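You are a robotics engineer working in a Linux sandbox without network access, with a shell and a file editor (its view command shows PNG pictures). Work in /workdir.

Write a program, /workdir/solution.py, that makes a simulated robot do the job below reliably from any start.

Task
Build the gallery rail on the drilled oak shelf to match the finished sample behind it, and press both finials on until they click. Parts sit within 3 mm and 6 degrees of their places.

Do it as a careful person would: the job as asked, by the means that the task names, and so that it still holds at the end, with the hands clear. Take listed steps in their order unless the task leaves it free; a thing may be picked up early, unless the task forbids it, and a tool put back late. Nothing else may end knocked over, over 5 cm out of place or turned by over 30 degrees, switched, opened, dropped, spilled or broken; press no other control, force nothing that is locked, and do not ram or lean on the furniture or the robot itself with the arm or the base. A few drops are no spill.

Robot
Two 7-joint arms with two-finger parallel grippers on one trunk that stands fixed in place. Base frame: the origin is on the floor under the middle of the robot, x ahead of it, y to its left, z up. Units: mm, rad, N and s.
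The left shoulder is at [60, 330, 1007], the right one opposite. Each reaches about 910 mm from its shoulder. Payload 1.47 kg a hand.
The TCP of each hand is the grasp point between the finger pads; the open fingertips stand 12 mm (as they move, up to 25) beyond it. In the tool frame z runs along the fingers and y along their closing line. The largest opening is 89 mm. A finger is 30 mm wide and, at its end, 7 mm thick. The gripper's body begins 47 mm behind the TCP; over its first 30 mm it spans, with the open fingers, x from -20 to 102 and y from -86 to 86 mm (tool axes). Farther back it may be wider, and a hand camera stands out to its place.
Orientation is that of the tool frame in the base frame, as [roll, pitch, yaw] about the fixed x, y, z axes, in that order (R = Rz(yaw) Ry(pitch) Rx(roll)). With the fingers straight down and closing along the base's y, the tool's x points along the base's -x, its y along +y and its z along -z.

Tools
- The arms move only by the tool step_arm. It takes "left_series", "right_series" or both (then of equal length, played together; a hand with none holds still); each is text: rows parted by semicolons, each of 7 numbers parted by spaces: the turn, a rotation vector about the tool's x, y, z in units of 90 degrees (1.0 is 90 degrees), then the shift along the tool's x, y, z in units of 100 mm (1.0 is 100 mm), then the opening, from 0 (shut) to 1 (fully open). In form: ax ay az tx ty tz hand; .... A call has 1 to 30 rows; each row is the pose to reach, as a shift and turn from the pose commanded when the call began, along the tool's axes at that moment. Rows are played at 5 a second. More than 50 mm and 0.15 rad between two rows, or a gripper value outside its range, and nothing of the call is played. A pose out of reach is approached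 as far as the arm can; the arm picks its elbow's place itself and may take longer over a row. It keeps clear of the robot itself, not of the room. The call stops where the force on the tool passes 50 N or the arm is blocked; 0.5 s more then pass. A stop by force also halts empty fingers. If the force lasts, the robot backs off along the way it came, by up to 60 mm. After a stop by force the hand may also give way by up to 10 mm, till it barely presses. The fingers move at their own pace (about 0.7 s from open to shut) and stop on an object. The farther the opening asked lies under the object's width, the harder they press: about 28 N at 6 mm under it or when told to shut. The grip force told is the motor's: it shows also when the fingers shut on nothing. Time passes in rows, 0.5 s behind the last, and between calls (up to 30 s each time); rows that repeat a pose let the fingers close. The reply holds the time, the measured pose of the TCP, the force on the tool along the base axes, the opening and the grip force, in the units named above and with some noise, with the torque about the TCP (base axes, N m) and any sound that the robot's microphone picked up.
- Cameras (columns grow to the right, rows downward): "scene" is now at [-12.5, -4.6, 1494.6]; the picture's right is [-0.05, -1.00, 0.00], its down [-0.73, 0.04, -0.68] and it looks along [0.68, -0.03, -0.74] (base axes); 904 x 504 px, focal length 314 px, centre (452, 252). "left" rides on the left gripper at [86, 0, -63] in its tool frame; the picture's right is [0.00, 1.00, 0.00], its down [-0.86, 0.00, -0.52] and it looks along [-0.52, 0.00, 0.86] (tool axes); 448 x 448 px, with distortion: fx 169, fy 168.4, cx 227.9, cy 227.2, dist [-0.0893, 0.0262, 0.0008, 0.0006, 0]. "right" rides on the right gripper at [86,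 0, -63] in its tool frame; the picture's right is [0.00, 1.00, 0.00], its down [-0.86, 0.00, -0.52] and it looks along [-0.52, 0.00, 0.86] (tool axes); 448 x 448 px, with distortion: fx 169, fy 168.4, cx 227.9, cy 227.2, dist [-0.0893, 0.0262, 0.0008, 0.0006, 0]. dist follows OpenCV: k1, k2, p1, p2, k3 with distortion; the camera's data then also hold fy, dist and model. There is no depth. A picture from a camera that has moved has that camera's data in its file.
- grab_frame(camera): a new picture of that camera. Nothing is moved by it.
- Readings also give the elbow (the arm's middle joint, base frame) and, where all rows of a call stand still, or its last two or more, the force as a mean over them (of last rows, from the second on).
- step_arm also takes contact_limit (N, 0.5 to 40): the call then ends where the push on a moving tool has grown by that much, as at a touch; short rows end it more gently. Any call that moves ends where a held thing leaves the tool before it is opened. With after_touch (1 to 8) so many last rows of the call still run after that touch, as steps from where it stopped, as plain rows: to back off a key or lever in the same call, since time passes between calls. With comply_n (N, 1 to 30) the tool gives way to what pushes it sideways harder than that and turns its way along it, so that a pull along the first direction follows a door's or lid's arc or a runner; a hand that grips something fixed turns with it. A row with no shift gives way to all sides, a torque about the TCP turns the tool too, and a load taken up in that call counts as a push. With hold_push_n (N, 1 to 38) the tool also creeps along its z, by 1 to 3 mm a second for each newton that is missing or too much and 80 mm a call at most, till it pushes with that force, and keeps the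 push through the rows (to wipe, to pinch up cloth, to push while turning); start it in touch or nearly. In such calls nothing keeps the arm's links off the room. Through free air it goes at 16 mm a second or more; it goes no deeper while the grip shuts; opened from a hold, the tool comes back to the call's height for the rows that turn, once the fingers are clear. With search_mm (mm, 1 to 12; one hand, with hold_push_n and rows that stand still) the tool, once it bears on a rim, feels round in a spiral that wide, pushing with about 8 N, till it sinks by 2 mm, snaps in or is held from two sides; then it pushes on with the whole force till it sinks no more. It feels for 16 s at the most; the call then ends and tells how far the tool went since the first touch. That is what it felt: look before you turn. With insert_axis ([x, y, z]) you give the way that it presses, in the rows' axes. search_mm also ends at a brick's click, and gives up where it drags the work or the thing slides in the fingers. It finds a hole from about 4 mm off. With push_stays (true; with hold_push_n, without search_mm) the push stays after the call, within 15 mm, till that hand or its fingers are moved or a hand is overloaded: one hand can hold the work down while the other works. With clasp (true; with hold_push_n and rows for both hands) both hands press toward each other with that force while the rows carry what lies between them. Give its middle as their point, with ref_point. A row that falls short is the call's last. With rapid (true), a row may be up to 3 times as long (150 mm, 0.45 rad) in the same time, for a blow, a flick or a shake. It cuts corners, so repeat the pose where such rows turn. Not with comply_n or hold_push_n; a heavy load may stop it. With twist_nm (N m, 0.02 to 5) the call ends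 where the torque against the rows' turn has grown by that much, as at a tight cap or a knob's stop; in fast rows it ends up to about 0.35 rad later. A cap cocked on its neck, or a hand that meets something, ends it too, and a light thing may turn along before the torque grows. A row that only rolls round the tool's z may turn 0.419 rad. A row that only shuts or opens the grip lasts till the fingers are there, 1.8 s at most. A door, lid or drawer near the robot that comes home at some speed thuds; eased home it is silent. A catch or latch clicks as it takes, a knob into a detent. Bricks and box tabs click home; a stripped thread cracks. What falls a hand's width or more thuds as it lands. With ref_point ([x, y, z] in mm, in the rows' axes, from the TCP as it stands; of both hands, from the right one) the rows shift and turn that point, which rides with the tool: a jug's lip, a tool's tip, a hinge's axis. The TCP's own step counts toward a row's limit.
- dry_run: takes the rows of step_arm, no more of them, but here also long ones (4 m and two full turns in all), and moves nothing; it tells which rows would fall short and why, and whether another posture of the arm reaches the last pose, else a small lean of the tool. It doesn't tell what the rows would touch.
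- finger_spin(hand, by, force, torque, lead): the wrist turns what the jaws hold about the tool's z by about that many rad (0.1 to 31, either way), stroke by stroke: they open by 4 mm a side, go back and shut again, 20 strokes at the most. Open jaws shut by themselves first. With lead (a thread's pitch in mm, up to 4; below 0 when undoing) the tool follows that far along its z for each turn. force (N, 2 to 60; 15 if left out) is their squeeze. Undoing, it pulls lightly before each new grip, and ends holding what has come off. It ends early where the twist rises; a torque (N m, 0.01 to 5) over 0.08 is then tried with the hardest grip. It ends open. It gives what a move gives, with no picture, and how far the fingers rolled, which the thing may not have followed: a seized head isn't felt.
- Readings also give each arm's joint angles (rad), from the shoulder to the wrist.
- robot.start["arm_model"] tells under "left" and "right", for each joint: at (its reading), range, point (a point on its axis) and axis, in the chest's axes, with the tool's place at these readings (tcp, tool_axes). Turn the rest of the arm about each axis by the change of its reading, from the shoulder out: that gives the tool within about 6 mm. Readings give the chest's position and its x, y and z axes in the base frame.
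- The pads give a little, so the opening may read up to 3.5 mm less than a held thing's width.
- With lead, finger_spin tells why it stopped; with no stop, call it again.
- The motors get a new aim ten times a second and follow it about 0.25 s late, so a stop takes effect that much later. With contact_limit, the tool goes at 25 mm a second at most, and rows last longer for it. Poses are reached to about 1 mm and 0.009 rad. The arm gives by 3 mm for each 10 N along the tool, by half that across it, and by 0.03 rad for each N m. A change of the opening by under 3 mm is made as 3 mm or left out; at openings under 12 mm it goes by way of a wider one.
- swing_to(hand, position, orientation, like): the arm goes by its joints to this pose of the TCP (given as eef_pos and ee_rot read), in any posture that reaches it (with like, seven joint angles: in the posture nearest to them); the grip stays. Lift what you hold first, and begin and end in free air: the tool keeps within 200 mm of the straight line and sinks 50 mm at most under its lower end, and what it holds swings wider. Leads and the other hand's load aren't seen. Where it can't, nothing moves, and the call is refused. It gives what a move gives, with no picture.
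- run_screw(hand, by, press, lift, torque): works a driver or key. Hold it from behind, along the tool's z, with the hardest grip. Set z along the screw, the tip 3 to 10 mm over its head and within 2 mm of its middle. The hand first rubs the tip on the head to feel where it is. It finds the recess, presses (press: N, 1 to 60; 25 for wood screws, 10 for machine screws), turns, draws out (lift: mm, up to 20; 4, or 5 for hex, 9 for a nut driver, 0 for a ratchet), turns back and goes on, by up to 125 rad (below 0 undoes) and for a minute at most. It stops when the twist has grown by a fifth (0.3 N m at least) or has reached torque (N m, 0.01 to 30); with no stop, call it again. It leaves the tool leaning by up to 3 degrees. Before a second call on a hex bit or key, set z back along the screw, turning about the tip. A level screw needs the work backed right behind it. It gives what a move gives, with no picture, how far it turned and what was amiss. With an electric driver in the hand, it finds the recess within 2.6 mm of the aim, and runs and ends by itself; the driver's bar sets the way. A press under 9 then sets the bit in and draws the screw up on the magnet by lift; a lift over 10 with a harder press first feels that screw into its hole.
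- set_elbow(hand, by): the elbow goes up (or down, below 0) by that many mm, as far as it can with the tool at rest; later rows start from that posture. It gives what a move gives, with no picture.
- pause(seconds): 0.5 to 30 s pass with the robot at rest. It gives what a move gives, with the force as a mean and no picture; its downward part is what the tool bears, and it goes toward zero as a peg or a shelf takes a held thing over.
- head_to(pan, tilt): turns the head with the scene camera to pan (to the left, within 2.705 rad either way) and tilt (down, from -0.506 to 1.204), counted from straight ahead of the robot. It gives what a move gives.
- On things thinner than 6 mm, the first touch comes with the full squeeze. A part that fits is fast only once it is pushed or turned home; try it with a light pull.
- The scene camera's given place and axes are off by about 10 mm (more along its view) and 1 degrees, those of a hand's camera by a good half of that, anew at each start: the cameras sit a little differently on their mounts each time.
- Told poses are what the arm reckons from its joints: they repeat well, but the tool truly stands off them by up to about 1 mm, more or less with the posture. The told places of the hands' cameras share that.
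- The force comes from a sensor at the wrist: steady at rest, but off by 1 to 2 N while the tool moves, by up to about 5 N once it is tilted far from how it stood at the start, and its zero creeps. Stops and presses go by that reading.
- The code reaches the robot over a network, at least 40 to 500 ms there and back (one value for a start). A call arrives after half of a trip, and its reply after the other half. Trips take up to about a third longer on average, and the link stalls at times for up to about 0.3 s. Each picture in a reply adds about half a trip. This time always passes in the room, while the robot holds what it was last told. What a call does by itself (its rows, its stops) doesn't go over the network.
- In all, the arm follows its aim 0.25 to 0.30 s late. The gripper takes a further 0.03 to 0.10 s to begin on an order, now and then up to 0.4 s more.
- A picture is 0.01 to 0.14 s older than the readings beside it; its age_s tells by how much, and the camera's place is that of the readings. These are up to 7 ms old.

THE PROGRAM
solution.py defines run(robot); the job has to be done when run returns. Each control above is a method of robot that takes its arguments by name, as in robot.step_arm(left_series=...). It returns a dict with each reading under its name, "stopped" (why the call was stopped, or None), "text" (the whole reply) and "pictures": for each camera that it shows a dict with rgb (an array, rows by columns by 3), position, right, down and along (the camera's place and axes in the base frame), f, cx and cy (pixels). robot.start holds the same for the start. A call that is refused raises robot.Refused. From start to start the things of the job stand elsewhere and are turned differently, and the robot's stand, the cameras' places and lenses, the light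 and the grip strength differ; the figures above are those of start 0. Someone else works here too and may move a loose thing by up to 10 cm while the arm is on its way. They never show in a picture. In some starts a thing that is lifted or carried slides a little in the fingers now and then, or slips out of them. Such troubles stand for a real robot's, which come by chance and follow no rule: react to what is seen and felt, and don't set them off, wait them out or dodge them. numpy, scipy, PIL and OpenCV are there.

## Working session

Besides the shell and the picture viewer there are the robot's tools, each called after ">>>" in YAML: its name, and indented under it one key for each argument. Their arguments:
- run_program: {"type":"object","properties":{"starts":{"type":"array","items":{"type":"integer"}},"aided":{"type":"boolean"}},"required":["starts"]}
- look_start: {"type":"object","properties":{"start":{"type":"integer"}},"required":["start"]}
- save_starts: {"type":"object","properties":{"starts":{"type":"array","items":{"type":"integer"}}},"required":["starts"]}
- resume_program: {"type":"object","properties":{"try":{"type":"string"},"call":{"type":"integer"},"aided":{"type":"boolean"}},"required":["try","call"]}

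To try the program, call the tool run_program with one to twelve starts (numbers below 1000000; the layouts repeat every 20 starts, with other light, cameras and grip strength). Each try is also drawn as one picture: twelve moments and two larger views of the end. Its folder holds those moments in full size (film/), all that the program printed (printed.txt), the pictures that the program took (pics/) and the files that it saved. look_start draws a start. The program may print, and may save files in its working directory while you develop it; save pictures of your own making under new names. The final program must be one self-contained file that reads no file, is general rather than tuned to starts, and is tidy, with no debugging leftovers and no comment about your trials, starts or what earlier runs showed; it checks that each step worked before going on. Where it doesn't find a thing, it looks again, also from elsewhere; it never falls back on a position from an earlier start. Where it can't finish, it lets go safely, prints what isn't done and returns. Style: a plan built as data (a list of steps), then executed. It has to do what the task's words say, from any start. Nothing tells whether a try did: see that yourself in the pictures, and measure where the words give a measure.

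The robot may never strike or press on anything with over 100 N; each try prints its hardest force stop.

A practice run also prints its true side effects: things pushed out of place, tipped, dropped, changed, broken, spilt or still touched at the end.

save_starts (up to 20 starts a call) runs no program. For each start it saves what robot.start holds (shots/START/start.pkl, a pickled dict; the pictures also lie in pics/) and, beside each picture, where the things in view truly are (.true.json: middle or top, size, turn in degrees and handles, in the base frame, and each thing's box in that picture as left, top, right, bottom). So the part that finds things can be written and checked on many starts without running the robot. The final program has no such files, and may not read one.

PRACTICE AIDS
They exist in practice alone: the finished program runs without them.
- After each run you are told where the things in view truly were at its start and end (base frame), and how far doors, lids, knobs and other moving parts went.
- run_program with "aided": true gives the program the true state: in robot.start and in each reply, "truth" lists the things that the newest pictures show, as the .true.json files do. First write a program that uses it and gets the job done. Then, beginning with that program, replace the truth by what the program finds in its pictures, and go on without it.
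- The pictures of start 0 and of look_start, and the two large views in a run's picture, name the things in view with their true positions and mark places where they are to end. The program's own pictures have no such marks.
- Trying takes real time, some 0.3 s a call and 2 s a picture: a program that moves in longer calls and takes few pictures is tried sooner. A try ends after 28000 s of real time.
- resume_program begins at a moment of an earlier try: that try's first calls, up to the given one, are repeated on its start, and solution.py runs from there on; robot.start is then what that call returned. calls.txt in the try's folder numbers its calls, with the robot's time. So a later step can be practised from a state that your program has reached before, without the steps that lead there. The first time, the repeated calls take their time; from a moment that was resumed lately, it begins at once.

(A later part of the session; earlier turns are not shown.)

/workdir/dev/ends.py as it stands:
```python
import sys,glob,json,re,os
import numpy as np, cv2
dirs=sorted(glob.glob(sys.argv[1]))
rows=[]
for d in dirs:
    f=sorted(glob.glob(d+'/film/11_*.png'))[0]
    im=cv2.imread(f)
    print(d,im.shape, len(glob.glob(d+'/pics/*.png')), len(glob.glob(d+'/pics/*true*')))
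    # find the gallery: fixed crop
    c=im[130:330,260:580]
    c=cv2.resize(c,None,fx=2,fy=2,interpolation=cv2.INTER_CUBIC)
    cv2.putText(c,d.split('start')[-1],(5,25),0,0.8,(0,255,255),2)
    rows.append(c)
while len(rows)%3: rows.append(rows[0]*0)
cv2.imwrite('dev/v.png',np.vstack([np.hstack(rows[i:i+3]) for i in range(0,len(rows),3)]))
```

```bash
cd /workdir
python dev/sides.py runs/047 2 490:737,62,83,1 491:745,-10,-90,-1 492:745,-60,-90,-1 493:745,40,-90,-1 494:739,-10,109,1 495:755,97,-89,-1 496:745,-10,-90,-1 497:745,40,-90,-1 498:745,-60,-90,-1 499:745,-10,-90,-1; cp dev/v.png dev/v_sides.png; rm -rf __pycache__
sed -i 's/im\[130:330,260:580\]/im[70:240,170:420]/; s/fx=2,fy=2/fx=1.5,fy=1.5/; s/%3/%4/; s/i+3/i+4/; s/len(rows),3/len(rows),4/' dev/ends.py; python dev/ends.py 'runs/047_start*' >/dev/null
python - <<'EOF'
import numpy as np
# end positions of the listed parts on the shelves that do not stand square
cases={490:((737,62,83),[(803,90),(700,248),(655,-109),(759,241),(812,161),(794,18),(785,-53),(715,-117),(821,233),(798,54),(776,-124)]),
494:((739,-10,109),[(810,-24),(833,-93),(787,44),(740,-200),(763,112),(682,161),(625,141),(855,-161),(741,180),(797,-181),(798,10)]),
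495:((755,97,-89),[(811,279),(691,204),(692,132),(694,60),(751,277),(695,-12),(696,-84),(758,-83),(689,276),(751,278),(693,96)]),
483:((711,-6,101),[(752,111),(765,40),(792,-101),(685,-195),(677,170),(618,159),(778,-30),(744,-183),(805,-172),(771,5),(738,182)]),
487:((718,-48,-96),[(659,-6),(652,-77),(645,-149),(735,131),(795,125),(667,66),(638,-221),(674,137),(700,-227),(656,-41)])}
H=np.array([complex(-62,y) for y in(-180,-108,-36,0,36,108,180)]+[complex(x,y) for x in(0,60) for y in(-180,180)])
for s,((x,y,t),ps) in cases.items():
    p=np.array([complex(*q) for q in ps])-complex(x,y)
    e=lambda a:abs((p*np.exp(-1j*np.radians(a+90)))[:,None]-H).min(1).max()
    print(s,'worst miss mm',round(e(t),1),'within the rounding of the told turn',round(min(e(t+d) for d in np.linspace(-.5,.5,21)),1))
EOF
md5sum solution.py runs/047_start49*/solution.py | cut -c1-8 | uniq -c
```

```text
490 worst miss mm 0.7 within the rounding of the told turn 0.6
494 worst miss mm 2.0 within the rounding of the told turn 0.9
495 worst miss mm 1.3 within the rounding of the told turn 1.0
483 worst miss mm 1.7 within the rounding of the told turn 1.1
487 worst miss mm 1.8 within the rounding of the told turn 1.0
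     11 e1537121
```

View /workdir/dev/v_sides.png

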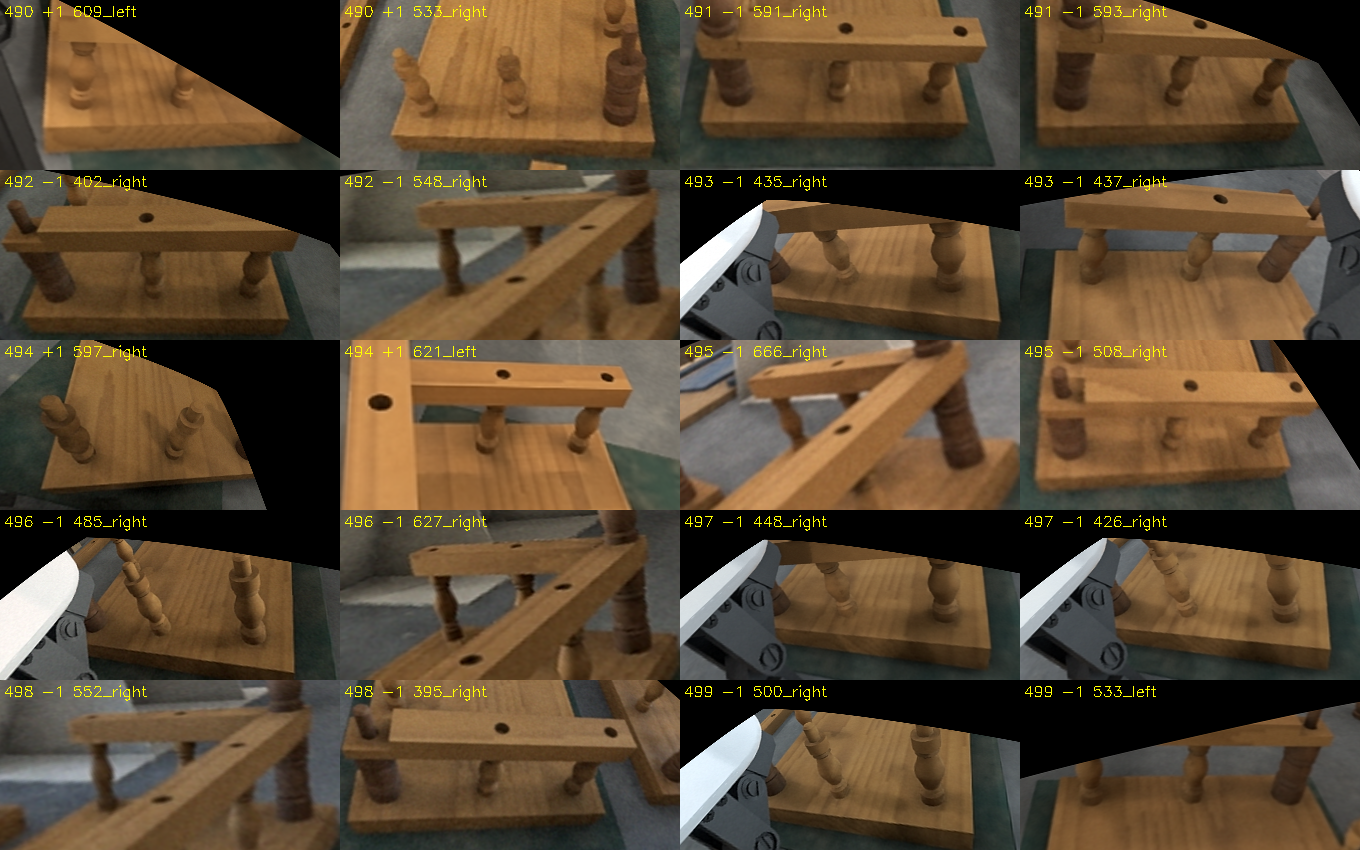

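View /workdir/dev/v.png

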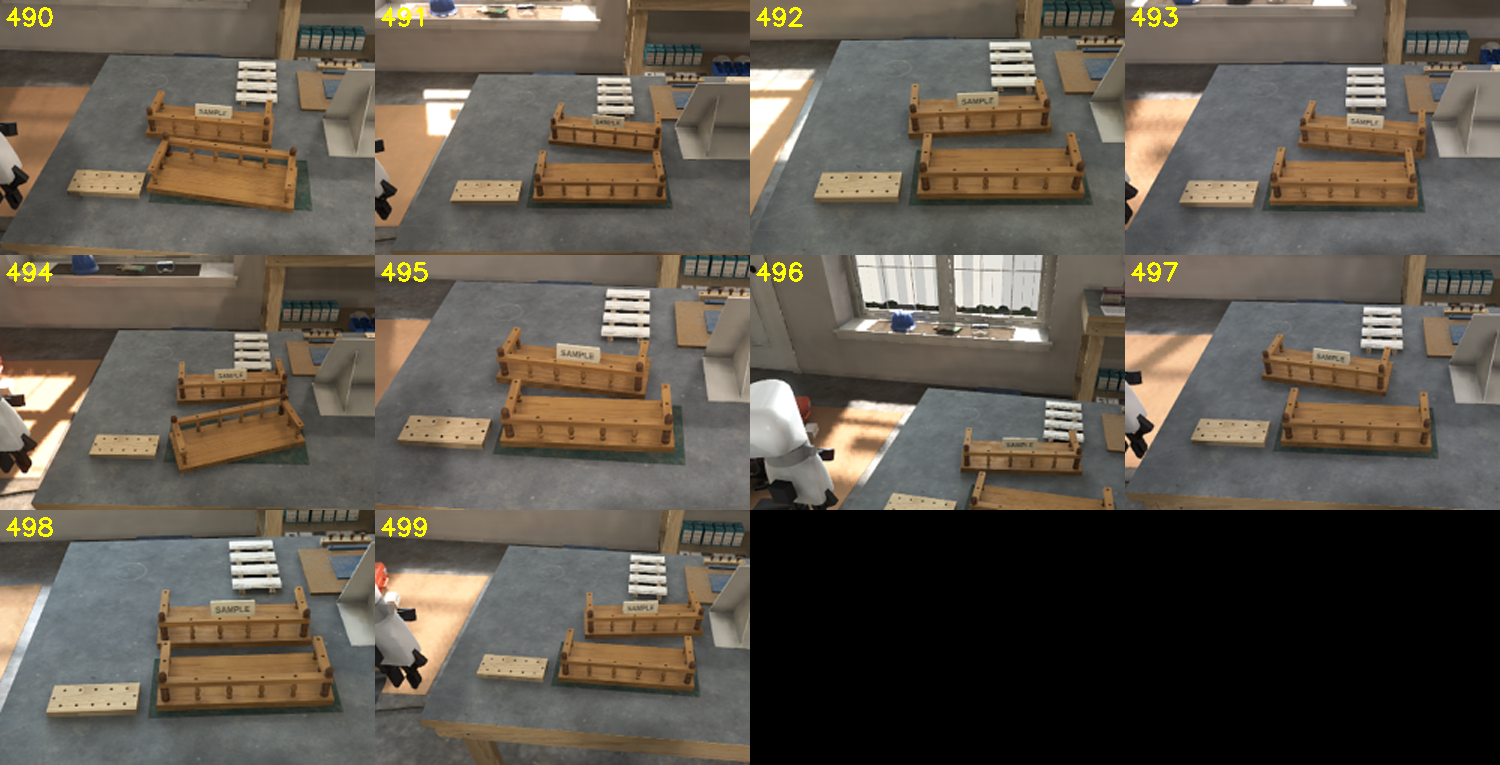

